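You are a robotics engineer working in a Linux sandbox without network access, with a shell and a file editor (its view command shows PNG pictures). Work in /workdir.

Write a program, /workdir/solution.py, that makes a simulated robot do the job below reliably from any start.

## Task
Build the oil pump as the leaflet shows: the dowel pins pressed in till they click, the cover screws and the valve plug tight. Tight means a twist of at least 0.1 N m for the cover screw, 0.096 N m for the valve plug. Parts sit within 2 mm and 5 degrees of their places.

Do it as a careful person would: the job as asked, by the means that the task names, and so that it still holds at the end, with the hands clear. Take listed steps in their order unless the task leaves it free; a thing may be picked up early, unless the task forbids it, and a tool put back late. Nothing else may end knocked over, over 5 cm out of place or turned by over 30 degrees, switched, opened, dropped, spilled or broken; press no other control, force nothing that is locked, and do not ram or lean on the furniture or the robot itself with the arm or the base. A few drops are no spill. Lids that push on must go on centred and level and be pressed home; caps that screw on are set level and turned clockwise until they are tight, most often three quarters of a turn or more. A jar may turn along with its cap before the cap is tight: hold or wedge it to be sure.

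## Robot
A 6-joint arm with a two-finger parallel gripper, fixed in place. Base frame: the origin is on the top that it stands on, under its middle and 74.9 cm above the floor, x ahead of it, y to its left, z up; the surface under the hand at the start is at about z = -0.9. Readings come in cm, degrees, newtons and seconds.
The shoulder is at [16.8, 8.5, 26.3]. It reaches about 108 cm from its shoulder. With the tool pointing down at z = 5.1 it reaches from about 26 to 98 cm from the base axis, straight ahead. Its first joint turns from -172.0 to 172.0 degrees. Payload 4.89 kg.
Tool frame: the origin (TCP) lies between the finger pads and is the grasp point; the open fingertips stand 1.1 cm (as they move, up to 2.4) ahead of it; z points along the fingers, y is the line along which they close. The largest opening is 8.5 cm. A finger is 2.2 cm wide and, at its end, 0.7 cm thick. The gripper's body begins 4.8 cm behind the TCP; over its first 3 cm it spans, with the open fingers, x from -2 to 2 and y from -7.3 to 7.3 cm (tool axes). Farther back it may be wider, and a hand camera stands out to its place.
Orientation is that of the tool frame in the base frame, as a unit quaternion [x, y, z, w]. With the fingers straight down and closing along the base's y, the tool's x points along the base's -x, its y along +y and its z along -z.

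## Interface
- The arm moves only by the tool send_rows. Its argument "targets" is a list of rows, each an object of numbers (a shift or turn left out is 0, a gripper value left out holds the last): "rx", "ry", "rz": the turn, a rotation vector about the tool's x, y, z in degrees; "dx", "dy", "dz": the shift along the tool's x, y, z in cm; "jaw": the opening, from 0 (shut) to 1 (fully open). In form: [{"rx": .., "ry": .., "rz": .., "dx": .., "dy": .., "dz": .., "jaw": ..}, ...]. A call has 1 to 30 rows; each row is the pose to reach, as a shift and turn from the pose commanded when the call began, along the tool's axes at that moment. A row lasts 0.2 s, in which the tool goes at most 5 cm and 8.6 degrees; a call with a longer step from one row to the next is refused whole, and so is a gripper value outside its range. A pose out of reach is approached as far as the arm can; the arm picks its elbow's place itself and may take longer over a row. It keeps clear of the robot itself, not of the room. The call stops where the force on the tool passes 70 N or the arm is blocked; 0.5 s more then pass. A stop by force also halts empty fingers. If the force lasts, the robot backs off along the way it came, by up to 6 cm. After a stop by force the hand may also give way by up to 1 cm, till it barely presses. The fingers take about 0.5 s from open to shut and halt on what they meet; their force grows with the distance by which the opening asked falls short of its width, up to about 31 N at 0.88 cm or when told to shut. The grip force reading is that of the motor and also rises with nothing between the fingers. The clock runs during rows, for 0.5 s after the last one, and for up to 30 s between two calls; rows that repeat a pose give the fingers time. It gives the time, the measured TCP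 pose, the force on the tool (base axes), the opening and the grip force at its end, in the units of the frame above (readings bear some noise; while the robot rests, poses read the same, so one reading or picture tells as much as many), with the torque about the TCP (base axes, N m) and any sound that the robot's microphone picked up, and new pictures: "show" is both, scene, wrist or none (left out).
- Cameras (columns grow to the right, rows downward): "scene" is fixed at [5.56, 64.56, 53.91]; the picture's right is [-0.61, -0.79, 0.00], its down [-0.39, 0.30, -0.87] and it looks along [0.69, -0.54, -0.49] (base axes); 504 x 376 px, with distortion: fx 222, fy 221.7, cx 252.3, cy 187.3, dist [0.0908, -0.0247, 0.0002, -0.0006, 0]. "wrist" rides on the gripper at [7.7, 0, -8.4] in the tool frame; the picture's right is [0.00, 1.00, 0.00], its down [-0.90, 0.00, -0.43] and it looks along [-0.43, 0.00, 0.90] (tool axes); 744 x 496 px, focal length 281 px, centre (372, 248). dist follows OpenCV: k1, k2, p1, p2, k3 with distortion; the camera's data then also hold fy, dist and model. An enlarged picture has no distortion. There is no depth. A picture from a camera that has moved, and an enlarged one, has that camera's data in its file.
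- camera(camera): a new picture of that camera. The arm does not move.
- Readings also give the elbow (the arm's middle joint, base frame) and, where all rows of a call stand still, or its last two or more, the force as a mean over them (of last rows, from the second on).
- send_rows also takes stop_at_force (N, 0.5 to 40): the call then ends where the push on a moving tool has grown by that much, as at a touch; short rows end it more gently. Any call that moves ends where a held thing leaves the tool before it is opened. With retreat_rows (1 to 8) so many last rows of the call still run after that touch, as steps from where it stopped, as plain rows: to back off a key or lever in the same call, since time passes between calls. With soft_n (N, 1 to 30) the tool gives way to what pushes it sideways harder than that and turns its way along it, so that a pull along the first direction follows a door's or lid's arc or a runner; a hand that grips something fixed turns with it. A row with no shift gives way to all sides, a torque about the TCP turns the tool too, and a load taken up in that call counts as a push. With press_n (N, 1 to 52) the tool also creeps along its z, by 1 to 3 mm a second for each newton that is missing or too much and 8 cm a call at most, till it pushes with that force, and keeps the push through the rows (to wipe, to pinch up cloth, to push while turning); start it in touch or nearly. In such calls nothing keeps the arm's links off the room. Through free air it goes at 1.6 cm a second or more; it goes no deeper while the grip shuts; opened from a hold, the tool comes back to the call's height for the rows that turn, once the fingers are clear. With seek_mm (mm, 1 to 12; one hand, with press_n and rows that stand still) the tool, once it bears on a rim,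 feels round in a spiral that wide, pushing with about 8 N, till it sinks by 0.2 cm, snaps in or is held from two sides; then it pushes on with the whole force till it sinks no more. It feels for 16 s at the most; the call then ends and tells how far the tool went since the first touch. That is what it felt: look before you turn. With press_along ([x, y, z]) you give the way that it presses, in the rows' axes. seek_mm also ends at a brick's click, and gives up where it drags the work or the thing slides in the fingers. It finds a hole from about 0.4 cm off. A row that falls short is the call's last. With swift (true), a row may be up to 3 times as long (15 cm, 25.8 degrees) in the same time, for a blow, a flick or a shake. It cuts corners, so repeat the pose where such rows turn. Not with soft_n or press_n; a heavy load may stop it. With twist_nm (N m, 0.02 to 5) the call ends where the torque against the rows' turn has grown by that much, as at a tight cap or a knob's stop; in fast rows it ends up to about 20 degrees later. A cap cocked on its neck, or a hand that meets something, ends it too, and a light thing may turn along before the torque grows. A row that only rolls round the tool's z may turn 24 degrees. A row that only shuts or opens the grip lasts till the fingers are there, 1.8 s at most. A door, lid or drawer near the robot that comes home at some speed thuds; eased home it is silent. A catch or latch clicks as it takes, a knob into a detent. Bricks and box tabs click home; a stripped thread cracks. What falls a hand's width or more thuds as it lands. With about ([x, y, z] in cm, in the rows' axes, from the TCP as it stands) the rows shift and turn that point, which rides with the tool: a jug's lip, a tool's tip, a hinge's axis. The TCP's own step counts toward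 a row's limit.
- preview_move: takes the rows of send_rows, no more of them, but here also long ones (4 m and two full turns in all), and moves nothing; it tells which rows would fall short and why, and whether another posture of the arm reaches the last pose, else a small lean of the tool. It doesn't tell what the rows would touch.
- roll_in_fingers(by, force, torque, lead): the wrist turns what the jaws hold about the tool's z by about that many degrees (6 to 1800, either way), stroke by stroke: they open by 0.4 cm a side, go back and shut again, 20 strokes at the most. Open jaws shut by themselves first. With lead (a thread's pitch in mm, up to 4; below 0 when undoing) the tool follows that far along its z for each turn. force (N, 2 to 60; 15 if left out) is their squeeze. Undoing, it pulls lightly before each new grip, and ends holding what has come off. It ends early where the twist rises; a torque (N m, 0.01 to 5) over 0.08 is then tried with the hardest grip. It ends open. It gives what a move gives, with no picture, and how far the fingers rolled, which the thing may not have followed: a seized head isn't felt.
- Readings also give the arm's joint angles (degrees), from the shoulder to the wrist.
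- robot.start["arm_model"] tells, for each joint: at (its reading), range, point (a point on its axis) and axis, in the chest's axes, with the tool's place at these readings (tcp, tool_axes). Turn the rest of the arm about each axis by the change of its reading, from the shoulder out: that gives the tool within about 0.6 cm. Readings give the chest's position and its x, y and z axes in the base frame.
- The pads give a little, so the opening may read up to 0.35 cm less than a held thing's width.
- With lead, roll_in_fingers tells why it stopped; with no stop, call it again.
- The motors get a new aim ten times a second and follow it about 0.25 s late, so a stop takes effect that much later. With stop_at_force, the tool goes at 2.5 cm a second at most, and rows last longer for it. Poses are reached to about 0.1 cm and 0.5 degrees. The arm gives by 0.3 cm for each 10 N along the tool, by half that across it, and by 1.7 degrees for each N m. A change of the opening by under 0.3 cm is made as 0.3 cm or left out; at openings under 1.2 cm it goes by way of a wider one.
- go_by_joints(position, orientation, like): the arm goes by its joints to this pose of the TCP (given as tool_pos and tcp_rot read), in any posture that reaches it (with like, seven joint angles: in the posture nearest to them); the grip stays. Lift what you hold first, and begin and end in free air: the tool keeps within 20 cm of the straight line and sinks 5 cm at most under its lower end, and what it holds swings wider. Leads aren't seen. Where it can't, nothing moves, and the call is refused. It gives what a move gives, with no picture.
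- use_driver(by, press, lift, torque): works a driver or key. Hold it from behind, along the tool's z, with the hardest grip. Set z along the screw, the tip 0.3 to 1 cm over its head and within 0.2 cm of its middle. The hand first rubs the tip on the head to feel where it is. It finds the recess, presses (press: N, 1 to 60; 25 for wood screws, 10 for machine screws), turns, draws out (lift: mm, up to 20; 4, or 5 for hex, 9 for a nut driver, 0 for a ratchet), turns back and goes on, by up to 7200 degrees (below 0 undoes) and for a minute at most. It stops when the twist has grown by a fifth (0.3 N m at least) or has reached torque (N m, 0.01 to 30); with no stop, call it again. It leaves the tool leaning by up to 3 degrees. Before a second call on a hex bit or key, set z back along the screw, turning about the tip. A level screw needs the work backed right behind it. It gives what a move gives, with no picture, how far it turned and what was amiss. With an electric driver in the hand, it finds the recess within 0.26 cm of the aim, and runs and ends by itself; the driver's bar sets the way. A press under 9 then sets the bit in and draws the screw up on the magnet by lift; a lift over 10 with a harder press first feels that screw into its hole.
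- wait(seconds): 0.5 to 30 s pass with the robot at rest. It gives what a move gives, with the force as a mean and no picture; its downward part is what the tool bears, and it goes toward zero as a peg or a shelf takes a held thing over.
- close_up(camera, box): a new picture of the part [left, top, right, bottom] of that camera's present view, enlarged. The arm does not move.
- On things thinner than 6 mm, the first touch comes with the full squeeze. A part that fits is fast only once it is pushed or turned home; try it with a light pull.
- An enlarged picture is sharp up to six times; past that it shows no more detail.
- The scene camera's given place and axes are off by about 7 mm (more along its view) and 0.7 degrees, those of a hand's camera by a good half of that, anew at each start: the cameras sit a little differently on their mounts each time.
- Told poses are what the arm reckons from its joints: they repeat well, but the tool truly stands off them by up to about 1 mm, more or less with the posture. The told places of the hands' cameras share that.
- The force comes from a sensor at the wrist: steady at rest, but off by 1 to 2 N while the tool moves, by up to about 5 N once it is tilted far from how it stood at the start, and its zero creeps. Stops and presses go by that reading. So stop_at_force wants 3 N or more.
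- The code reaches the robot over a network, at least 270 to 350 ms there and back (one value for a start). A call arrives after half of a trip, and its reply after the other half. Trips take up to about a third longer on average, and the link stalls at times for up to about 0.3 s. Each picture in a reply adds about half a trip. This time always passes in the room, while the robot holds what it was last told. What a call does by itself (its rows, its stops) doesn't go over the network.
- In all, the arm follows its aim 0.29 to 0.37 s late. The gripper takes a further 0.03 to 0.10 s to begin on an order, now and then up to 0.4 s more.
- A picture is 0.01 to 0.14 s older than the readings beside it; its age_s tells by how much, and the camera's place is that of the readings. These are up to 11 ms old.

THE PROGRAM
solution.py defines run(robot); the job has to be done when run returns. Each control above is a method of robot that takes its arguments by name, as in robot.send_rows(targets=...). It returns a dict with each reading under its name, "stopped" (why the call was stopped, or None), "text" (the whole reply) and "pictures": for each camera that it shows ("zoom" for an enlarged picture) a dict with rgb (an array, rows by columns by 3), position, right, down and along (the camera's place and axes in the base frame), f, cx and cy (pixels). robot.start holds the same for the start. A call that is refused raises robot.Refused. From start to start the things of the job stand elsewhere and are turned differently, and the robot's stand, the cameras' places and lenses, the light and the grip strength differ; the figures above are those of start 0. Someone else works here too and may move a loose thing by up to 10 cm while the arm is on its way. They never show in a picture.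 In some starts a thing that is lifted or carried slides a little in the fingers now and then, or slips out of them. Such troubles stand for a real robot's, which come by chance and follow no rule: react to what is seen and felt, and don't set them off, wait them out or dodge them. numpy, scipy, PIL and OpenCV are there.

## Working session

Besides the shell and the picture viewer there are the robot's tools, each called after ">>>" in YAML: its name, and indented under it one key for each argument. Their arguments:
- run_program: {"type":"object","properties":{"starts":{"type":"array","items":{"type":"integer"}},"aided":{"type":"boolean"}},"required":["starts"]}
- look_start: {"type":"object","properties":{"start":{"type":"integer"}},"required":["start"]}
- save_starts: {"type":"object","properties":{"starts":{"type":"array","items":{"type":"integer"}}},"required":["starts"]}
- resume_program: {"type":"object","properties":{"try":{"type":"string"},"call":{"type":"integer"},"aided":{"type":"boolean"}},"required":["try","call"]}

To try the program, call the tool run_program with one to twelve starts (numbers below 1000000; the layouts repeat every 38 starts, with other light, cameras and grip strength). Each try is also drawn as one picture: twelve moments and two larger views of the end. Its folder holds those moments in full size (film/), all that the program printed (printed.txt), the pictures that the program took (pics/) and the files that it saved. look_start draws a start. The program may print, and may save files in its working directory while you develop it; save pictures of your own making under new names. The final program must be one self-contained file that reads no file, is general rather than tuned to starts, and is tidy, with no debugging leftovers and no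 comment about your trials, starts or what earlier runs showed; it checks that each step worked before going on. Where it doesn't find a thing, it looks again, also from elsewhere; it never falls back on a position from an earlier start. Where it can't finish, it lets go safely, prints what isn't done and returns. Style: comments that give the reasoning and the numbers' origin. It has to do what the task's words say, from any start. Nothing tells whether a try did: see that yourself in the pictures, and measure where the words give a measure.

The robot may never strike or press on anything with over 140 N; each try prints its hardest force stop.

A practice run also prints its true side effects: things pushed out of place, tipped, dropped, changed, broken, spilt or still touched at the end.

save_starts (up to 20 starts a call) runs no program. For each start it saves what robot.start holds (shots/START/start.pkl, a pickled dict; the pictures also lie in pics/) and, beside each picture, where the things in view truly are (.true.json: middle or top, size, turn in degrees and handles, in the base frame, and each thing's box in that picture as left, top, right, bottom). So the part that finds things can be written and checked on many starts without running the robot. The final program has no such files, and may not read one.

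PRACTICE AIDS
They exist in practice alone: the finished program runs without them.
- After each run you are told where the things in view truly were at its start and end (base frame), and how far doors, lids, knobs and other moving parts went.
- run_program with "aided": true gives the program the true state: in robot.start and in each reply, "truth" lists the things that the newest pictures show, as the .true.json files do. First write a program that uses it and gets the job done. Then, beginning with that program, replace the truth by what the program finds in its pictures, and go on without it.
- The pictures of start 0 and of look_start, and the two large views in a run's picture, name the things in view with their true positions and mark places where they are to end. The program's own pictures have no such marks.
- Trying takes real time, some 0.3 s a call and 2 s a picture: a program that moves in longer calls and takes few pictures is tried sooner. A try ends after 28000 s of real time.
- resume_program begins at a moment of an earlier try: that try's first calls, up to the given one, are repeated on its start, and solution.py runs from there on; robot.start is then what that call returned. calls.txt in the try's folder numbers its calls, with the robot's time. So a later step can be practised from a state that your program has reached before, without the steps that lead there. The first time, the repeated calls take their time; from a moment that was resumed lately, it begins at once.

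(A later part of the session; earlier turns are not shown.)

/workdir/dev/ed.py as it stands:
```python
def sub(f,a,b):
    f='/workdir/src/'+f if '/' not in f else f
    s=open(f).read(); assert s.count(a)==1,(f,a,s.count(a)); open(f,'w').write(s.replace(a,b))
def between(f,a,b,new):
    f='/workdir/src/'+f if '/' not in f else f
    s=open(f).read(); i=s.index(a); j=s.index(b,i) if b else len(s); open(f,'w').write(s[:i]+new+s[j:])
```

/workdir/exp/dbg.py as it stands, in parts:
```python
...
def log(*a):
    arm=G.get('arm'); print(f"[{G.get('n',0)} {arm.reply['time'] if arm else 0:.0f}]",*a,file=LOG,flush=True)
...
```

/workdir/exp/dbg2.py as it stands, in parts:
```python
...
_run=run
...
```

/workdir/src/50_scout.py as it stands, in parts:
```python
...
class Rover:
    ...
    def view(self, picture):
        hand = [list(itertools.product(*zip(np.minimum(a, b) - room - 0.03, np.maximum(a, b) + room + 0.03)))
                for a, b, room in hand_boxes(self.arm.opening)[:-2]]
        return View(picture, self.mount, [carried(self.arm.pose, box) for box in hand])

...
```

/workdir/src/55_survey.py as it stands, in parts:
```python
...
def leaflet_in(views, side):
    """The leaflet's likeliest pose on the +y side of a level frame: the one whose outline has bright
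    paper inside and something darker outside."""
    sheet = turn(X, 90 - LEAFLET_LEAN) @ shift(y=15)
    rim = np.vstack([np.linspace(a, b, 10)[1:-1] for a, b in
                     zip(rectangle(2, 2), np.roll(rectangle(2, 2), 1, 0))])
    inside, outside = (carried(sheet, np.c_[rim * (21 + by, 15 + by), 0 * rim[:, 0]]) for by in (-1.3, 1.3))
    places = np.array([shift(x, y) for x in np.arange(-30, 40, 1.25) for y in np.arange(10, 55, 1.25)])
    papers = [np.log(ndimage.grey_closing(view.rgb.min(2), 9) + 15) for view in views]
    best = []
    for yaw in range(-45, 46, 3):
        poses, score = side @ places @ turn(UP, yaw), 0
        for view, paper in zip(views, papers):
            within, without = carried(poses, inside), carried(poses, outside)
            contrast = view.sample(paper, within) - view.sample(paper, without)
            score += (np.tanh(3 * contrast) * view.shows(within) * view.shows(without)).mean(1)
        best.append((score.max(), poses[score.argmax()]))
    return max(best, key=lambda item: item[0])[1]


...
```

```bash
cd /workdir && cat src/60_grasp.py src/70_handle.py
```

```text
# ------------------------------------------------------------------------------------------------
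# Choosing grasps
# ------------------------------------------------------------------------------------------------

LEANS = (0, 15, 30, 38, 45, 52, 62, 75, 90, 115, 140, 160, 180)  # between fingers and a part's axis
FLOOR_GAP = 0.07     # least gap under the fingertips at a grasp
RELEASE_SLACK = 0.8  # by how much the jaws open to let go
# Room left beside the fingers, by how much they open wider than the part, and the merit of that.
ROOMS = ((0.1, 0.55, 0.0), (0.25, 0.9, 1.2), (0.7, 1.5, 1.8))


@dataclass
class Seat:
    """Where a part is to be let go."""
    pose: np.ndarray
    entry: float      # so far above that pose, the part is just outside its hole
    shortfall: float  # so far above that pose, it is deep enough to be let go
    mark: tuple       # (shape, pose) of edges nearby, by which a picture corrects the arm's error
    in_line: bool = False  # whether the fingers must be in line with the part, to turn it


@dataclass
class Hold:
    thing: Thing
    width: float
    inner: np.ndarray  # the thing's pose in the tool frame
    opening: float     # with which the fingers come down round it


def inside_pad(tool, points, width):
    """How far points lie inside the outline of the pads."""
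    x, _, z = carried(inverse(tool), points).T
    depth = fingertip(width) - z
    return np.minimum.reduce([PAD_WIDTH / 2 - np.abs(x), depth, PAD_LENGTH - depth])


@functools.lru_cache(maxsize=None)
def ways_to_hold(kind, grip):
    """Tool poses that close along y on a grip that runs along z, and the merit of each.

    A pad touches a round part along a line. The longer that line, the less the part can swivel;
    and the pads must miss whatever bulges beyond the grip's width."""
    line = np.outer(np.linspace(grip.low, grip.high, 40), UP)
    span = grip.high - grip.low
    profile = np.unique(np.c_[length(kind.shape.corners[:, :2]), kind.shape.corners[:, 2]].round(1), axis=0)
    bulges = [(share * np.sqrt(radius ** 2 - grip.width ** 2 / 4), 0, z) for radius, z in profile
              for share in np.linspace(-1, 1, 9) if radius > 0.6 * grip.width and not grip.by_ends]
    tools, merits = [], []
    for lean, side, beyond, z in itertools.product(LEANS, (1, -1), (0.29, 0.44, 0.7, PAD_WIDTH / 2),
                                                   np.arange(grip.low - 1, grip.high + 1, 0.12)):
        x = side * (PAD_WIDTH / 2 * abs(np.cos(np.radians(lean))) - beyond)
        tool = shift(x, 0, z) @ turn(Y, side * lean) @ turn(X, 180) @ shift(z=-fingertip(grip.width))
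        touch = span * np.clip(inside_pad(tool, line, grip.width) / 0.2, 0, 1).mean()
        firmness = min(1, touch / min(span, 0.8))
        if firmness > 0.35 and not (bulges and inside_pad(tool, bulges, grip.width).max() > -0.15):
            tools.append(tool)
            merits.append(2.5 * firmness + 0.5 * beyond - min(lean, 90) / 90)
    return np.array(tools), np.array(merits)


def grip_frames(kind, grip):
    """The frames in a part along whose y the jaws can close on the grip."""
    if grip.by_ends:
        return np.array([turn(UP, spin) @ turn(Y, 90) @ turn(UP, side)
                         for spin in range(0, 360, 90) for side in (90, 270)])
    spins = np.subtract(grip.flats, 90) if grip.flats else range(0, 360, 6 if kind.period else 12)
    return np.array([turn(UP, spin) for spin in spins])


def comfort(tools):
    """From 0 at a joint's limit to 1 at 20 degrees from every limit."""
    joints = joints_for(tools)[..., None]
    return np.nan_to_num(np.abs(joints - JOINT_RANGES).min((-1, -2)) / 20).clip(0, 1)


def ease_of_seating(tools, seat, terrain, width, coarse=False):
    """The merit of each tool pose at a seat: the fingers let the part go deep, the camera looks
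    down on it, the joints have room. Minus infinity where it cannot be done."""
    shut = [fingertips(width)]
    short = -terrain.clearance(tools, width + RELEASE_SLACK, shut, coarse).reshape(tools.shape[:-2])
    possible = (short <= seat.shortfall) & reachable(moved(tools, (seat.entry + 1.5) * UP))
    possible &= axis_of(tools)[..., 2] < -0.2
    merit = (0.6 * comfort(tools) - 2 * axis_of(tools)[..., 2] - 0.5 * axis_of(tools @ CAMERA)[..., 2]
             - 1.5 * (short + 0.1).clip(0, 9) / (seat.shortfall + 0.1))
    return np.where(possible, merit, -np.inf)


def alike(tools, tool):
    """Which tool poses are turned less than 20 degrees from this one."""
    return (tools[..., :3, :3] * tool[:3, :3]).sum((-1, -2)) > 1 + 2 * np.cos(np.radians(20))


class Planner:
    """Chooses how to take a thing, among all grips, leans and turns about its axis."""

    def __init__(self, rover, thing):
        self.arm, self.thing = rover.arm, thing
        self.terrains = [rover.bench.terrain(room, [thing]) for room, _, _ in ROOMS]
        self.bare = rover.bench.terrain(0, [thing])
        pose = thing.pose
        if not thing.kind.period:  # round: its frame is turned so that y is level
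            pose = level(place_of(pose), heading(axis_of(pose))) @ turn(Y, angle_between(axis_of(pose), UP))
        # A thing rests on what is under it, so a small gap there is an error of measurement.
        gap = self.bare.gap(carried(pose, kind_core(thing.kind, pose)))
        self.error = UP * (gap if abs(gap) < 0.25 else 0)
        self.ends = [moved(pose, -self.error) @ turn(X, flip) for flip in (0, 180)[:1 + thing.kind.flips]]

    def can_reach(self, tool):
        way = sweep(self.arm.aim, tool)
        return way is not None and self.arm.would_reach(way)

    def room_at(self, tools, width, coarse=False):
        """For each tool pose the index of the widest of ROOMS that is free, or -1."""
        shut = [fingertips(width)]
        free = np.flatnonzero((axis_of(tools)[:, 2] < -0.45) & reachable(moved(tools, 3 * UP)))
        free = free[self.bare.gap(carried(tools[free], shut[0][[0, 1, -2, -1]])) > FLOOR_GAP]
        rooms = np.full(len(tools), -1)
        for terrain, (_, slack, _) in zip(self.terrains, ROOMS):
            free = free[terrain.clearance(tools[free], max(1.3, width + slack), shut, coarse) > FLOOR_GAP]
            rooms[free] += 1
        return rooms

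    def best(self, grip, seat):
        """The (merit, tool pose, Hold) of the best grasp on a grip that also serves at the seat."""
        kind = self.thing.kind
        holds, merits = ways_to_hold(kind, grip)
        if seat and seat.in_line:
            in_line = (axis_of(holds)[:, 2] < -0.999) & (np.abs(place_of(holds)[:, 0]) < 0.01)
            holds, merits = holds[in_line], merits[in_line]
        in_part = grip_frames(kind, grip)[:, None] @ holds
        tools = np.array(self.ends)[:, None, None] @ in_part
        merits = merits + 0.6 * comfort(tools) - axis_of(tools)[..., 2]
        for tried in self.thing.tried:
            merits -= alike(tools, tried)
        bonus = np.array([merit for _, _, merit in ROOMS] + [-np.inf])
        rooms = self.room_at(tools.reshape(-1, 4, 4), grip.width, True).reshape(merits.shape)
        alternatives = round(360 / kind.period) if kind.period else len(in_part)
        ease = np.zeros((1,) + in_part.shape[:2])
        if seat:  # the part's symmetry lets it be seated in several turns
            seated = (seat.pose @ in_part).reshape(alternatives, -1, len(holds), 4, 4)
            ease = ease_of_seating(seated, seat, self.bare, grip.width, True)
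        for _ in range(400):  # the likeliest is checked closely, till one keeps its promise
            total = merits + bonus[rooms] + np.tile(ease.max(0), (len(ease), 1))
            end, spin, way = choice = np.unravel_index(total.argmax(), total.shape)
            if np.isinf(total[choice]):
                break
            rooms[end, spin] = np.minimum(rooms[end, spin], self.room_at_some(
                tools[end, spin], total[end, spin] > total[choice] - 0.5, grip.width))
            turns = np.s_[:, spin % ease.shape[1], way]
            if seat:
                ease[turns] = np.minimum(ease[turns], ease_of_seating(seated[turns], seat, self.bare, grip.width))
            if merits[choice] + bonus[rooms[choice]] + ease[turns].max() < total[choice] - 0.1:
                continue
            if not self.can_reach(tools[choice]):
                merits[alike(tools, tools[choice])] = -np.inf
            elif seat and not self.can_reach(seated[turns][ease[turns].argmax()]):
                ease[alike(seated, seated[turns][ease[turns].argmax()])] = -np.inf
            else:
                opening = max(1.3, grip.width + ROOMS[rooms[choice]][1])
                hold = Hold(self.thing, grip.width, inverse(in_part[spin, way]), opening)
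                return total[choice], moved(tools[choice], self.error), hold
        return -np.inf, None, None

    def room_at_some(self, tools, which, width):
        rooms = np.full(len(tools), len(ROOMS))
        rooms[which] = self.room_at(tools[which], width)
        return rooms

    def for_seat(self, seat):
        return self.best(self.thing.kind.grips[0], seat)[1:]

    def anyhow(self):
        return max((self.best(grip, None) for grip in self.thing.kind.grips), key=lambda best: best[0])[1:]


def kind_core(kind, pose):
    corners = kind.shape.corners
    heights = carried(pose, corners)[:, 2]
    return corners[heights < heights.min() + 0.01]


# ------------------------------------------------------------------------------------------------
# Taking, carrying and inserting
# ------------------------------------------------------------------------------------------------

ONE_VIEW = 40.0  # stiffness for fits to a single picture, which leaves the depth as it was known


class Handler:
    """Takes things, lays them down where they are easier to take, and puts them into holes."""

    def __init__(self, scout):
        self.scout, self.rover, self.bench, self.arm = scout, scout.rover, scout.bench, scout.rover.arm

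    def take(self, kind, seat, near=None):
        """Ends holding a part of the kind in a way that serves at the seat."""
        for _ in range(6):
            thing = self.scout.find(kind, near)
            near = place_of(thing.pose)
            if not self.scout.locate(thing):
                self.bench.forget(thing)
                continue
            planner = Planner(self.rover, thing)
            tool, hold = planner.for_seat(seat)
            if hold:
                return self.grasp(tool, hold)
            tool, hold = planner.anyhow()
            if not hold:
                raise Setback(f"the fingers find no room at the {kind.name}")
            self.grasp(tool, hold)
            self.lay_down()
        raise Setback(f"the {kind.name} cannot be taken the right way round")

    def grasp(self, tool, hold):
        arm, thing, shape = self.arm, hold.thing, hold.thing.kind.shape
        thing.tried += (tool,)
        pose = tool @ hold.inner
        sunk = carried(pose, shape.corners)[:, 2].max() - carried(tool, fingertips(hold.width))[:, 2].min()
        self.rover.approach(moved(tool, (sunk + 0.7) * UP), hold.opening)

        # A last look tells whether it is still there, and how far off the arm is in this posture.
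        view = self.rover.close_view(place_of(pose), 3 * shape.size + 2)
        seen = refine(shape, [view], pose, SHIFT_FREEDOM, stiffness=ONE_VIEW)
        if agreement(shape, [view], seen) < 0.3:
            raise Setback(f"the {thing.kind.name} has moved")
        tool = moved(tool, place_of(seen) - place_of(pose))
        if arm.feel(tool, 5, step=0.3):
            if apart(arm.pose, tool) > 0.25:
                raise Setback(f"the fingers met something beside the {thing.kind.name}")
            arm.go(moved(arm.pose, 0.06 * UP))
        arm.set_jaws(0)
        if abs(arm.opening - hold.width) > 0.3:
            arm.set_jaws(hold.opening)
            raise Setback(f"the jaws did not close on the {thing.kind.name}")
        hold.inner = moved(hold.inner, place_of(inverse(arm.pose) @ seen - hold.inner) * (1, 0, 1))
        self.rover.hold = hold
        arm.lift(1.5)
        self.check_hold()
        return thing

    def has_hold(self):
        return self.rover.hold and self.arm.opening > 0.3

    def check_hold(self):
        if abs(self.arm.opening - self.rover.hold.width) > 0.3:
            raise Setback(f"the {self.rover.hold.thing.kind.name} has slipped")

    def look_in_hand(self, width=0.0):
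        """Measures anew how the thing sits in the fingers, as it may have slid; gives the picture."""
        hold, shape = self.rover.hold, self.rover.hold.thing.kind.shape
        view = self.rover.close_view(place_of(self.arm.pose @ hold.inner), max(width, 3 * shape.size + 2))
        pose = in_fingers(hold.thing.kind, view, self.arm.pose, hold.inner)
        hold.inner = inverse(self.arm.pose) @ pose
        for solid in shape.solids:
            view.paint(view.usable, carried(pose, 1.04 * solid), 0)
        return view

    def let_go(self):
        """Opens the jaws and lifts them clear of the thing."""
        hold, arm = self.rover.hold, self.arm
        hold.thing.pose, hold.thing.tried = arm.pose @ hold.inner, ()
        self.rover.hold = None
        arm.set_jaws(max(1.3, arm.opening + RELEASE_SLACK))
        arm.lift(3)

    def free_spots(self):
        """Bare places on the bench among the parts and well within reach, the roomiest first."""
        xs, ys = np.meshgrid(np.arange(-40, 41), np.arange(-35, 36))
        points = carried(self.scout.work_area, np.dstack([xs, ys, 0 * xs]))
        room = ndimage.distance_transform_edt(self.rover.terrain(1.0).height(points) < self.bench.floor + 0.1)
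        merit = np.minimum(room, 11) - 0.2 * np.abs(length((points - SHOULDER)[..., :2]) - 56)
        return [points[spot] for spot in peaks(merit * (np.abs(xs) < 30) * (np.abs(ys) < 22), 9, 0)]

    def lay_down(self):
        """Puts the held thing on a free place: on end if it can stand, or else lying."""
        with suppress(Setback):
            self.look_in_hand()
        hold, kind = self.rover.hold, self.rover.hold.thing.kind
        attitudes = []
        for tilt in range(-62, 63):
            pose = hand_down((0, 0, 0), 0, tilt) @ hold.inner
            slant = angle_between(axis_of(pose), UP)
            cost = min(min(abs(slant - rest), abs(180 - slant - rest) if kind.flips else 180) + 8 * (rest > 0)
                       for rest in kind.tilts)
            attitudes.append((cost + 0.05 * abs(tilt), tilt, -carried(pose, kind.shape.corners)[:, 2].min()))
        terrain = self.rover.terrain(1.0)
        for (_, tilt, height), spot in itertools.product(sorted(attitudes), self.free_spots()[:3]):
            tools = np.array([hand_down(spot + height * UP, yaw, tilt) for yaw in range(0, 360, 15)])
            merits = comfort(tools) + np.minimum(terrain.clearance(tools, hold.width + RELEASE_SLACK), 0) * 5
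            merits -= np.nan_to_num(np.abs(joints_for(tools) - joints_for(self.arm.aim)).max(1)) / 1000
            for tool in tools[np.argsort(-merits)[:(merits > 0).sum()]]:
                with suppress(NoWay):
                    self.rover.approach(moved(tool, UP))
                    self.arm.feel(moved(tool, -0.3 * UP), 4)
                    return self.let_go()
        raise Setback(f"there is no place to lay the {kind.name} down")

    def line_up(self, seat):
        """Brings the held thing over its seat; gives the tool pose that would seat it."""
        hold, terrain = self.rover.hold, self.rover.terrain(0)
        poses = np.array([seat.pose @ turn(UP, yaw) for yaw in np.arange(0, 360, hold.thing.kind.period or 12)])
        tools = poses @ inverse(hold.inner)
        merits = ease_of_seating(tools, seat, terrain, hold.width) + 0.3 * alike(tools, self.arm.pose)
        for k in np.argsort(-merits)[:np.isfinite(merits).sum()]:
            with suppress(NoWay):
                self.rover.approach(moved(tools[k], (seat.entry + 0.8) * UP))
                break
        else:
            raise Setback(f"the {hold.thing.kind.name} cannot be seated as it is held")
        self.check_hold()
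        view = self.look_in_hand(10)
        shape, mark = seat.mark
        error = place_of(refine(shape, [view], mark, SHIFT_FREEDOM, stiffness=ONE_VIEW)) - place_of(mark)
        return moved(poses[k], error) @ inverse(hold.inner)

    def insert(self, seat, force):
        """Lowers the held thing into its seat and keeps hold of it. Where it lands on the rim, it
        is tried a little aside, first along the line of sight, in which a picture tells least."""
        arm, hold = self.arm, self.rover.hold
        for ahead, aside, yaw in (0, 0, 0), (0.13, 0, 2), (-0.13, 0, -2), (0, 0.13, -4), (0, -0.13, 4), (0.27, 0, 0), (-0.27, 0, 0):
            tool = self.line_up(seat)
            way = unit(np.cross(tool[:3, 1], UP))
            tool = moved(tool, ahead * way + aside * np.cross(UP, way)) @ hold.inner @ turn(UP, yaw) @ inverse(hold.inner)
            room = self.rover.terrain(0).clearance(tool, hold.width)[0]
            arm.go(moved(tool, (seat.entry + 0.3) * UP), step=0.5)
            touched = arm.feel(moved(tool, -min(room, 0.15) * UP), force, step=0.2)
            self.check_hold()
            if (place_of(arm.pose) - place_of(tool))[2] < seat.shortfall + 0.15 or not touched:
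                return
            arm.go(moved(tool, (seat.entry + 0.8) * UP), step=0.5)
        raise Setback(f"the {hold.thing.kind.name} does not go in")

    def recover(self):
        """Frees the hand after a setback. If a thing has fallen, gives the place to look for it."""
        arm, hold = self.arm, self.rover.hold
        for _ in range(3):
            with suppress(Setback):
                arm.lift(3)
                if self.has_hold():
                    self.lay_down()
                break
        if self.has_hold():
            raise Lost(f"the {hold.thing.kind.name} cannot be laid down")
        if self.rover.hold:
            self.rover.hold = None
            self.bench.forget(hold.thing)
            return np.r_[place_of(arm.pose)[:2], self.bench.floor + 1]
        return None
```

```bash
cd /workdir && cat src/80_build.py exp/dbg.py exp/dbg2.py mk.sh dev/lib.py
```

```text
# ------------------------------------------------------------------------------------------------
# The steps of the leaflet
# ------------------------------------------------------------------------------------------------

# Heights of the parts' middles over the pump's face.
ROTOR_SEAT = -1.25
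DOWEL_STARTED, DOWEL_HOME = 0.55, 0.15
SCREW_STARTED, SCREW_HOME = 0.62, 0.02
SPRING_SEAT = -1.08
PLUG_STARTED, PLUG_HOME = 1.52, 1.1
SEAT_TOLERANCE = 0.15  # the task allows 0.2
TIGHT = 0.3            # N m: three times what the task asks, and far from what harms these threads


class Builder:
    def __init__(self, robot):
        self.arm, self.bench = Arm(robot), Bench()
        self.rover = Rover(self.arm, self.bench)
        self.scout = Scout(self.rover)
        self.handler = Handler(self.scout)
        self.fell_near = None

    def steps(self):
        return [("finding the things", self.survey),
                ("the outer rotor", self.fit_outer_rotor),
                ("the inner rotor", self.fit_inner_rotor),
                *((f"dowel pin {k + 1}", functools.partial(self.fit_dowel, hole))
                  for k, hole in enumerate(DOWEL_HOLES)),
                ("the cover", self.fit_cover),
                *((f"setting cover screw {k + 1}", functools.partial(self.set_screw, hole))
                  for k, hole in enumerate(SCREW_HOLES)),
                ("tightening the cover screws", self.tighten_screws),
                ("the relief plunger", self.fit_plunger),
                ("the relief spring", self.fit_spring),
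                ("the valve plug", self.fit_plug)]

    def persist(self, name, step):
        for _ in range(8):
            try:
                return step()
            except Setback as setback:
                print(f"{name}: {setback}")
                self.fell_near = self.handler.recover()
        raise Lost(f"{name} did not work out")

    def survey(self):
        self.bench.__init__()
        self.arm.go(raised(self.arm.aim, max(1, 38 - place_of(self.arm.pose)[2])))
        self.scout.survey()

    def on_pump(self, place, z, yaw=0.0):
        return self.bench.pump @ level((place[0], place[1], z), yaw)

    def bring(self, kind, seat, force):
        near, self.fell_near = self.fell_near, None
        thing = self.handler.take(kind, seat, near)
        self.handler.insert(seat, force)
        return thing

    def inspect(self, thing, pose, showing):
        """Measures a part that should be at the pose, by its edges above the height showing; gives
        how far it stands proud of that."""
        kind, shape = thing.kind, thing.kind.shape.above(showing)
        thing.pose = pose
        views = self.rover.views_of(carried(pose, (0, 0, shape.corners[:, 2].max())), shape.size, without=[thing])
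        merit, found = seated_fit(kind, shape, views, pose)
        if merit < self.scout.LIKELY:
            raise Setback(f"the {kind.name} is not seen in its place")
        thing.pose = found
        return (place_of(found) - place_of(pose))[2]

    def press_on(self, point, force):
        """Pushes straight down on a point with the shut fingertips."""
        tools = np.array([hand_down(point + fingertip(0) * UP, yaw) for yaw in range(0, 360, 15)])
        merits = comfort(tools) + np.minimum(self.rover.terrain(0.3).clearance(tools, 0), 0)
        merits -= np.nan_to_num(np.abs(joints_for(tools) - joints_for(self.arm.aim)).max(1)) / 1000
        self.rover.approach(moved(tools[merits.argmax()], 0.6 * UP))
        self.arm.feel(moved(self.arm.aim, -3.5 * UP), force, step=0.1)
        self.arm.lift(3)

    def settle(self, thing, pose, showing, where):
        """Checks that a part lies in its seat. One that has hung up gets a light push on where."""
        if self.inspect(thing, pose, showing) > SEAT_TOLERANCE:
            self.press_on(carried(thing.pose, where), 8)
            if self.inspect(thing, pose, showing) > SEAT_TOLERANCE:
                raise Setback(f"the {thing.kind.name} stands proud")
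        thing.fitted = True

    def fit_outer_rotor(self):
        """It fills its pocket, so the fingers stay above the face and it slides the last centimetre."""
        home = self.on_pump((0, 0), ROTOR_SEAT)
        rotor = self.bring(OUTER_ROTOR, Seat(home @ shift(z=1.1), 1.35, 0.7, (PUMP_FACE, self.bench.pump)), 6)
        self.handler.let_go()
        self.settle(rotor, home, 1.0, (0, 0, 1.17))

    def fit_inner_rotor(self):
        """Its four lobes mesh with the outer rotor's five, so it turns 5/4 as far as that has."""
        outer, = self.bench.all(OUTER_ROTOR)
        yaw = wrap(heading((inverse(self.bench.pump) @ outer.pose)[:3, 0]), OUTER_ROTOR.period)
        home = self.on_pump(SHAFT, ROTOR_SEAT, 1.25 * yaw)
        rotor = self.bring(INNER_ROTOR, Seat(home, 4.05, 1.0, (PUMP_FACE, self.bench.pump)), 6)
        self.handler.let_go()
        self.settle(rotor, home, 1.0, (0, 0, 2.8))

    def fit_dowel(self, hole):
        """The pin is stood in its hole, taken anew from straight above, and pushed till it clicks."""
        arm, started = self.arm, self.on_pump(hole, DOWEL_STARTED)
        arm.sounds = ""
        pin = self.bring(DOWEL, Seat(started, 0.56, 0.15, (PUMP_FACE, self.bench.pump)), 4)
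        self.handler.let_go()
        self.inspect(pin, started, 0.0)
        if not arm.sounds:
            self.push_by_sides(pin, hole)
        for force in 15, 28, 40:
            if not arm.sounds:
                self.press_on(carried(pin.pose, (0, 0, 1.11)), force)
        if self.inspect(pin, self.on_pump(hole, DOWEL_HOME), 0.0) > SEAT_TOLERANCE + 0.05:
            raise Setback("the dowel pin has not gone home")
        pin.fitted = True

    def push_by_sides(self, pin, hole):
        """The jaws keep the pin upright, but slip on it at about 20 N."""
        arm = self.arm
        tools = np.array([hand_down(carried(self.bench.pump, hole + (0.85 + fingertip(0.77)) * UP), yaw)
                          for yaw in range(0, 360, 15)])
        merits = comfort(tools) + np.minimum(self.bench.terrain(0.5, [pin]).clearance(tools, 2.0), 0.8)
        merits -= np.nan_to_num(np.abs(joints_for(tools) - joints_for(arm.aim)).max(1)) / 1000
        tool = tools[merits.argmax()]
        self.rover.approach(tool, 2.0)
        arm.set_jaws(0)
        for depth in np.arange(0.15, 1.5, 0.15):
            arm.follow([moved(tool, -depth * UP)] * 2)
            if arm.sounds or (place_of(tool) - place_of(arm.pose))[2] > 0.7:
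                break
        arm.follow([arm.pose])
        arm.set_jaws(2.0)
        arm.lift(3)

    def fit_cover(self):
        home = self.on_pump(SHAFT, 0)
        cover = self.bring(COVER, Seat(home, 1.55, 0.05, (PUMP_FACE, self.bench.pump)), 8)
        self.handler.let_go()
        self.settle(cover, home, 0.1, (0, 0, 2.85))

    def set_screw(self, hole):
        cover, = self.bench.all(COVER)
        started = self.on_pump(hole, SCREW_STARTED)
        screw = self.bring(SCREW, Seat(started, 1.11, 0.4, (COVER.shape, cover.pose)), 4)
        self.handler.let_go()
        if self.inspect(screw, started, 0.3) > 0.3:
            raise Setback("the cover screw has not found its thread")
        screw.fitted = True

    def tighten_screws(self):
        stand, = self.bench.all(STAND)
        cover, = self.bench.all(COVER)
        for screw in self.bench.all(SCREW):
            place = place_of(inverse(self.bench.pump) @ screw.pose)
            hole = min(SCREW_HOLES, key=lambda hole: length(hole - place))
            height = place[2]
            for _ in range(8):
                seat = Seat(self.on_pump(hole, height + 1.1 + DRIVER_TIP + 0.6), 0.0, 0.0,
                            (COVER.shape, cover.pose), in_line=True)
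                if not self.rover.hold:
                    self.handler.take(DRIVER, seat)
                self.arm.go(self.handler.line_up(seat), step=0.5)
                self.arm.note(self.arm.robot.use_driver(by=3000, press=10, lift=4, torque=TIGHT))
                reply, self.arm.aim = self.arm.reply, self.arm.pose
                self.arm.lift(1.5)
                height = max(SCREW_HOME, height - 0.1 * reply.get("turned", 0) / 360)
                if reply["stopped"] and "twist" in reply["stopped"]:
                    break
            screw.pose = self.on_pump(hole, SCREW_HOME)
        in_stand = stand.pose @ shift(z=STAND_HEIGHT - STAND_DEPTH + DRIVER_TIP)
        self.handler.insert(Seat(in_stand, STAND_DEPTH, 0.3, (STAND.shape, stand.pose)), 6)
        self.handler.let_go()
        for screw in self.bench.all(SCREW):
            self.inspect(screw, screw.pose, 0.6)

    def into_tower(self, kind):
        """The fingers reach no deeper than the bore's mouth, from where the part slides down."""
        half = kind.shape.corners[:, 2].max()
        seat = Seat(self.on_pump(VALVE_MOUTH, VALVE_MOUTH[2] + half - 1.2), 1.2, 0.5, (TOWER_TOP, self.bench.pump))
        part = self.bring(kind, seat, 4)
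        self.handler.let_go()
        return part

    def fit_plunger(self):
        plunger = self.into_tower(PLUNGER)
        with suppress(Setback):
            self.inspect(plunger, self.on_pump(VALVE_MOUTH, -3.13), 0.8)
        plunger.fitted = True

    def fit_spring(self):
        spring = self.into_tower(SPRING)
        with suppress(Setback):
            self.inspect(spring, self.on_pump(VALVE_MOUTH, SPRING_SEAT), 0.9)
        spring.fitted = True

    def fit_plug(self):
        arm = self.arm
        seat = Seat(self.on_pump(VALVE_MOUTH, PLUG_STARTED), 0.3, 0.1, (TOWER_TOP, self.bench.pump), in_line=True)
        plug = self.bring(PLUG, seat, 4)
        if joints_for(arm.aim)[5] > 10:
            arm.roll(-120, 3.1)
        for _ in range(20):
            if arm.roll(120, 0, twist_nm=0.08):
                break
            arm.roll(-120, 3.1)
        for _ in range(15):
            arm.roll(2)
            if abs(arm.reply["wrist_torque"][2]) > TIGHT:
                break
        arm.aim = arm.pose
        self.handler.let_go()
        self.inspect(plug, self.on_pump(VALVE_MOUTH, PLUG_HOME), -0.2)
        plug.fitted = True

    def withdraw(self):
        with suppress(Setback, Lost):
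            self.handler.recover()
        with suppress(Setback):
            self.arm.go(raised(self.arm.aim, max(1, 25 - place_of(self.arm.pose)[2])))


def run(robot):
    builder = Builder(robot)
    steps = builder.steps()
    try:
        while steps:
            builder.persist(*steps[0])
            steps.pop(0)
        print("The pump is built.")
    except Lost as reason:
        print(f"Stopped, as {reason}. Not done: {', '.join(name for name, _ in steps)}.")
    builder.withdraw()

import pickle,time,os
np.set_printoptions(precision=2,suppress=True,linewidth=170,legacy='1.25')
LOG=open('log.txt','a'); G={}
def log(*a):
    arm=G.get('arm'); print(f"[{G.get('n',0)} {arm.reply['time'] if arm else 0:.0f}]",*a,file=LOG,flush=True)
def rel(p):
    try: q=inverse(G['bench'].pump)@p
    except Exception: q=p
    return f"{place_of(q)} t{angle_between(axis_of(q),UP):.1f} h{heading(axis_of(q)):.0f} y{heading(q[:3,0]):.1f}"
def pack(v): return dict(rgb=cv2.imencode('.jpg',np.uint8(v.rgb.clip(0,255)),[1,96,cv2.IMWRITE_JPEG_SAMPLING_FACTOR,cv2.IMWRITE_JPEG_SAMPLING_FACTOR_444])[1],told=v.told,focal=v.focal,centre=v.centre,usable=cv2.imencode('.png',v.usable)[1],mount=np.linalg.inv(v.told)@v.pose)
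def state():
    b=G['bench']; return dict(things=[(t.kind.name,t.pose,t.fitted) for t in b.things],floor=b.floor,unseen=b.unseen,mount=G['rover'].mount,tint=G['scout'].bench_tint,n=G.get('n',0))
def dump(name,**d):
    os.makedirs('d',exist_ok=True)
    pickle.dump(state()|{k:([pack(x) for x in v] if isinstance(v,list) and v and isinstance(v[0],View) else v) for k,v in d.items()},open(f"d/{G.get('n',0):04d}_{name}.pkl",'wb'))
def wrapm(cls,name):
    def deco(f):
        old=getattr(cls,name); setattr(cls,name,lambda s,*a,**k:f(old,s,*a,**k))
    return deco
class Counted:
    def __init__(s,r): s.r=r; s.start=r.start; s.Refused=r.Refused
    def __getattr__(s,n):
        def f(**k):
            G['n']=G.get('n',0)+1; return getattr(s.r,n)(**k)
        return f
@wrapm(Arm,'__init__')
def _(old,s,robot): old(s,Counted(robot)); G['arm']=s
@wrapm(Scout,'__init__')
def _(old,s,rover): old(s,rover); G.update(scout=s,rover=rover,bench=rover.bench)
@wrapm(Scout,'calibrate')
def _(old,s):
    p=s.bench.pump; old(s); log('calibrated',place_of(s.bench.pump),'first',rel(p),place_of(s.rover.mount),turn_vector(s.rover.mount),np.array([agreement(PUMP_FACE,[v],s.bench.pump) for v in G['views']]))
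@wrapm(Rover,'views_of')
def _(old,s,*a,**k): G['views']=old(s,*a,**k); return G['views']
@wrapm(Scout,'sort_out')
def _(old,s,views,centre,reach):
    log('sort_out',reach,[k.name for k in s.missing()]); dump('sort',views=views,centre=centre,reach=reach); old(s,views,centre,reach); log('  still missing',[k.name for k in s.missing()]); dump('sorted')
@wrapm(Scout,'recognise')
def _(old,s,*a,**k): r=old(s,*a,**k); G.setdefault('rec',[]).append(r); return r
@wrapm(Scout,'examine')
def _(old,s,spot,size):
    G['rec']=[]; st=state(); r=old(s,spot,size); dump('examine',views=G['views'],spot=spot,before=st)
    log(' examine',carried(inverse(s.bench.pump),spot).round(1),[(round(m,2),k.name) for m,k,p in G['rec']],rel(r.pose) if r else 'NOTHING'); return r

def truths(name):
    T=G.get('truth') or []; T=T['things'] if isinstance(T,dict) and 'things' in T else T
    return [(carried(inverse(G['bench'].pump),t['centre']).round(2),t['tilt']) for t in T if name in t['name']]
def rd(): r=G['arm'].reply; return f"F{r['ft_force']} T{r['wrist_torque']} o{r['opening']} {r.get('heard') or ''}"
@wrapm(Builder,'persist')
def _(old,s,name,step):
    def st():
        log('STEP',name)
        if s.bench.things: dump('step',step=name)
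        try: return step()
        except Setback as e: log('SETBACK',e); raise
    return old(s,name,st)
@wrapm(Scout,'locate')
def _(old,s,th):
    p=th.pose; G['rec']=[]; st=state(); r=old(s,th); dump('locate',views=G['views'],kind=th.kind.name,prior=p,pose=th.pose)
    log(' locate',th.kind.name,r,f'{agreement(th.kind.shape,G["views"],th.pose):.2f}',rel(th.pose),f'moved {apart(p,th.pose):.2f}'); return r
@wrapm(Handler,'grasp')
def _(old,s,T,h):
    g=inverse(h.inner); i0=h.inner; G['ref']=[]
    log(f' grasp w{h.width} open{h.opening:.1f} lean{angle_between(axis_of(g),-UP):.0f} tilt{angle_between(axis_of(T),-UP):.0f} cam{T[2,0]:.1f} tipmid',carried(g,(0,0,fingertip(h.width))))
    try: return old(s,T,h)
    finally:
        if G['ref']: sh,V,a,b=G['ref'][0]; log('   hover',place_of(b)-place_of(a),f'{agreement(sh,V,b):.2f}','inner',place_of(h.inner-i0),rd()); dump('hover',views=V,kind=h.thing.kind.name,prior=a,pose=b)
_refine=refine
def refine(sh,V,p,*a,**k):
    q=_refine(sh,V,p,*a,**k); G['ref']=G.get('ref',[])[-5:]+[(sh,V,p,q)]; return q
@wrapm(Handler,'look_in_hand')
def _(old,s,*a):
    h=s.rover.hold; i0=h.inner; cv=s.rover.close_view
    def spy(*a):
        v=cv(*a); dump('hand',views=[v],kind=h.thing.kind.name,tool=s.arm.pose,inner=i0,width=h.width); G['u']=v.usable.copy(); return v
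    s.rover.close_view=spy
    try: v=old(s,*a)
    finally: del s.rover.close_view
    u=v.usable; v.usable=G['u']; log('   in hand',place_of(h.inner-i0),turn_vector(h.inner@inverse(i0)).round(1),f'{agreement(h.thing.kind.shape,[v],s.arm.pose@h.inner):.2f}'); v.usable=u; return v
@wrapm(Handler,'line_up')
def _(old,s,seat):
    T=old(s,seat); sh,V,a,b=G['ref'][-1]; log('   mark',place_of(b)-place_of(a),f'{agreement(sh,V,b):.2f}'); G['goal']=T; return T
@wrapm(Handler,'insert')
def _(old,s,seat,force):
    G['ins']=1
    try: return old(s,seat,force)
    finally: G['ins']=0
@wrapm(Arm,'feel')
def _(old,s,pose,force,step=.15):
    r=old(s,pose,force,step)
    if r or (G.get('ins') and step<1): log('   feel',r,place_of(s.pose)-place_of(G['goal'] if G.get('ins') and step<1 else pose),rd())
    return r
@wrapm(Arm,'note')
def _(old,s,r):
    old(s,r)
    if 'arm' in G and (r.get('heard') or 'turned' in r): log('   !',r.get('turned'),r['stopped'],rel(s.pose),rd(),[l for l in r['text'].split('\n') if 'amiss' in l])
@wrapm(Arm,'roll')
def _(old,s,a,*b,**k):
    r=old(s,a,*b,**k)
    if a>0: log('   roll',a,(r or '')[:30],rel(s.pose)[:20],rd())
    return r
@wrapm(Handler,'lay_down')
def _(old,s): th=s.rover.hold.thing; old(s); log(' laid',rel(th.pose))
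_sf=seated_fit
def seated_fit(kind,shape,views,pose):
    m,p=_sf(kind,shape,views,pose); dump('seat',views=views,kind=kind.name,prior=pose,pose=p,lowest=shape._lowest); log(' seated',kind.name,f'{m:.2f}',rel(p)); return m,p
@wrapm(Builder,'steps')
def _(old,s):
    S=old(s)
    if os.path.exists('/workdir/resume.txt') and s.arm.reply['time']>1:
        d=pickle.load(open(open('/workdir/resume.txt').read().strip(),'rb')); K={k.name:k for k in list(globals().values()) if isinstance(k,Kind)}
        for n,p,f in d['things']: s.bench.add(K[n],p).fitted=f
        s.bench.floor=d['floor']; s.bench.unseen=d['unseen']; s.rover.mount=d['mount']; s.scout.bench_tint=d['tint']; G['n']=d['n']
        S=S[[n for n,_ in S].index(d['step']):]
    return S
@wrapm(Rover,'__init__')
def _(old,s,arm,bench):
    if 'wrist' not in arm.robot.start.get('pictures',{}): arm.robot.start=dict(arm.robot.start,pictures=arm.robot.r.camera(camera='wrist')['pictures'])
    old(s,arm,bench)
_run=run
def run(robot):
    if 'tool_pos' not in robot.start: robot.start.update(robot.wait(seconds=.5))
    _run(robot); log('END cpu',round(time.process_time()))
cd /workdir; cat src/*.py $(for f in "$@"; do echo exp/$f.py; done) > solution.py; python3 -c "exec(open('solution.py').read())"
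import pickle,time,sys,glob,json,os
for f in sorted(glob.glob('/workdir/src/*.py')): exec(compile(open(f).read(),f,'exec'))
np.set_printoptions(precision=2,suppress=True,linewidth=170)
def draw(view,shape,pose,im=None,col=(255,0,0),r=14):
    im=(255*(view.rgb/255.)**.75).astype(np.uint8) if im is None else im
    for u in view.project(carried(pose,shape.edges(pose,view.eye)[0])):
        if abs(u).max()<4000: cv2.circle(im,(int(u[0]*16),int(u[1]*16)),r,col,-1,cv2.LINE_AA,4)
    return im
def sheet(ims,out='/workdir/pics/m.png',cols=3,scale=1):
    ims=[cv2.resize(i,None,fx=scale,fy=scale,interpolation=cv2.INTER_AREA) for i in ims]
    while len(ims)%cols: ims.append(0*ims[0])
    cv2.imwrite(out,np.vstack([np.hstack(ims[i:i+cols]) for i in range(0,len(ims),cols)])[...,::-1])
def unpack(d,mount):
    T=d['told']; v=View(dict(rgb=d['rgb'],position=T[:3,3],right=T[:3,0],down=T[:3,1],along=T[:3,2],f=d['focal'],cx=d['centre'][0]+.5,cy=d['centre'][1]+.5),mount); v.usable=d['usable']; return v
def survey_data(start):
    d=pickle.load(open(sorted(glob.glob(f'/workdir/runs/*_start{start}/survey.pkl'))[-1],'rb'))
    for k in('wide','front','sharp'): d[k]=[unpack(x,d['mount']) for x in d[k]]
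    return d
def rundir(start): return sorted(glob.glob(f'/workdir/runs/*_start{start}'))[-1] if not isinstance(start,str) else '/workdir/runs/'+start
def pic(f):
    p=json.load(open(f[:-4]+'.json')); p['rgb']=cv2.imread(f)[...,::-1]; return p
def pics(start,kind='zoom'): return sorted(glob.glob(rundir(start)+f'/pics/*_{kind}.png'),key=lambda f:int(os.path.basename(f).split('_')[0]))
def crop(v,shape,p,w,size=(460,340)):
    im=(255*(v.rgb/255.)**.75).astype(np.uint8); c=v.project(place_of(p)); s=size[0]/(w*v.scale_at(place_of(p)))
    M=np.array([[s,0,size[0]/2-s*c[0]],[0,s,size[1]/2-s*c[1]]]); im=cv2.warpAffine(im,M,size,flags=cv2.INTER_CUBIC)
    if shape:
        for u in v.project(carried(p,shape.edges(p,v.eye)[0]))@M[:,:2].T+M[:,2]: cv2.circle(im,(int(u[0]*16),int(u[1]*16)),10,(255,0,0),-1,cv2.LINE_AA,4)
    return im
KINDS={k.name:k for k in list(globals().values()) if isinstance(k,Kind)}
def unpack2(d):
    return unpack(d|dict(rgb=cv2.imdecode(d['rgb'],1),usable=cv2.imdecode(d['usable'],0)),d['mount'])
def mkbench(d):
    b=Bench(); b.floor=d['floor']; b.unseen=d['unseen']
    for n,p,f in d['things']: b.add(KINDS[n],p).fitted=f
    return b
def load(start,pat,i=0):
    d=pickle.load(open(sorted(glob.glob(rundir(start)+f'/d/*{pat}.pkl'))[i],'rb'))
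    if 'views' in d: d['views']=[unpack2(x) for x in d['views']]
    d['bench']=mkbench(d); return d
```

```bash
cd /workdir && python3 - <<'E'
exec(open('dev/ed.py').read())
sub('src/55_survey.py','np.log(ndimage.grey_closing(view.rgb.min(2), 9) + 15)','np.log(np.float32(ndimage.grey_closing(view.rgb.min(2), 9)) + 15)')
sub('exp/dbg2.py',"    _run(robot); log('END cpu',round(time.process_time()))","""    try: _run(robot)
    except Exception:
        import traceback; log('CRASH',traceback.format_exc()[-900:])
    import resource; log('END cpu',round(time.process_time()),'MB',resource.getrusage(0).ru_maxrss//1000)""")
E
bash mk.sh dbg dbg2; rm -f resume.txt; df -h /workdir | tail -1; du -sh runs
```

```text
/dev/vda        252G  3.0G   79G   4% /
1.4G	runs
```

>>> run_program:
  starts: [1]

```text
start 1: the program ran to its end; ended at 2042 s after 957 calls; force stops 0; side effects: none; picture: runs/034_start1/film.png
truly, at the start (base frame, cm): outer rotor middle [81.2, -27.8, 3.3], turned 161.0 degrees; inner rotor middle [51.0, -21.8, 2.1], turned -93.0 degrees; pump cover middle [67.2, -39.0, 0.7], turned -143.0 degrees; relief plunger middle [32.6, -4.0, 0.2], turned 143.0 degrees; relief spring middle [44.2, -18.4, 0.3], turned -158.0 degrees; dowel pin middle [33.3, 1.0, -0.4], turned 140.0 degrees; dowel pin middle [47.8, 24.9, -0.4], turned 95.0 degrees; cover screw middle [58.8, 3.7, -0.4], turned 138.0 degrees; valve plug middle [62.7, 19.0, 0.3], turned -118.0 degrees; screw block middle [44.9, 7.9, 0.1], turned 132.0 degrees; stubby screwdriver middle [39.7, -9.0, 4.8], turned -124.0 degrees; screwdriver stand middle [39.9, -8.7, 1.3], turned 141.0 degrees
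truly, at the end (base frame, cm): pump cover middle [60.5, -12.0, 6.7], turned 132.0 degrees; dowel pin middle [57.6, -10.2, 5.4], turned 131.0 degrees; dowel pin middle [62.0, -15.1, 5.4], turned -73.0 degrees; cover screw middle [60.5, -7.9, 5.2], turned 17.0 degrees; cover screw middle [64.7, -12.5, 5.2], turned -20.0 degrees; cover screw middle [58.1, -14.2, 5.2], turned -80.0 degrees; valve plug middle [55.6, -5.6, 6.3], turned -84.0 degrees; stubby screwdriver middle [39.7, -8.5, 4.8], turned 135.0 degrees; screw block middle [44.9, 7.9, 0.1], turned 132.0 degrees; screwdriver stand middle [40.0, -8.7, 1.3], turned 141.0 degrees; rotor block middle [78.2, -25.4, 0.7], turned 141.0 degrees; leaflet middle [31.7, -29.0, 12.5], turned 127.0 degrees
the outer rotor: the outer rotor does not go in
the cover: a move ended early: stopped in row 4: the held thing left the tool; the commanded pose is now the measured one
The pump is built.
```

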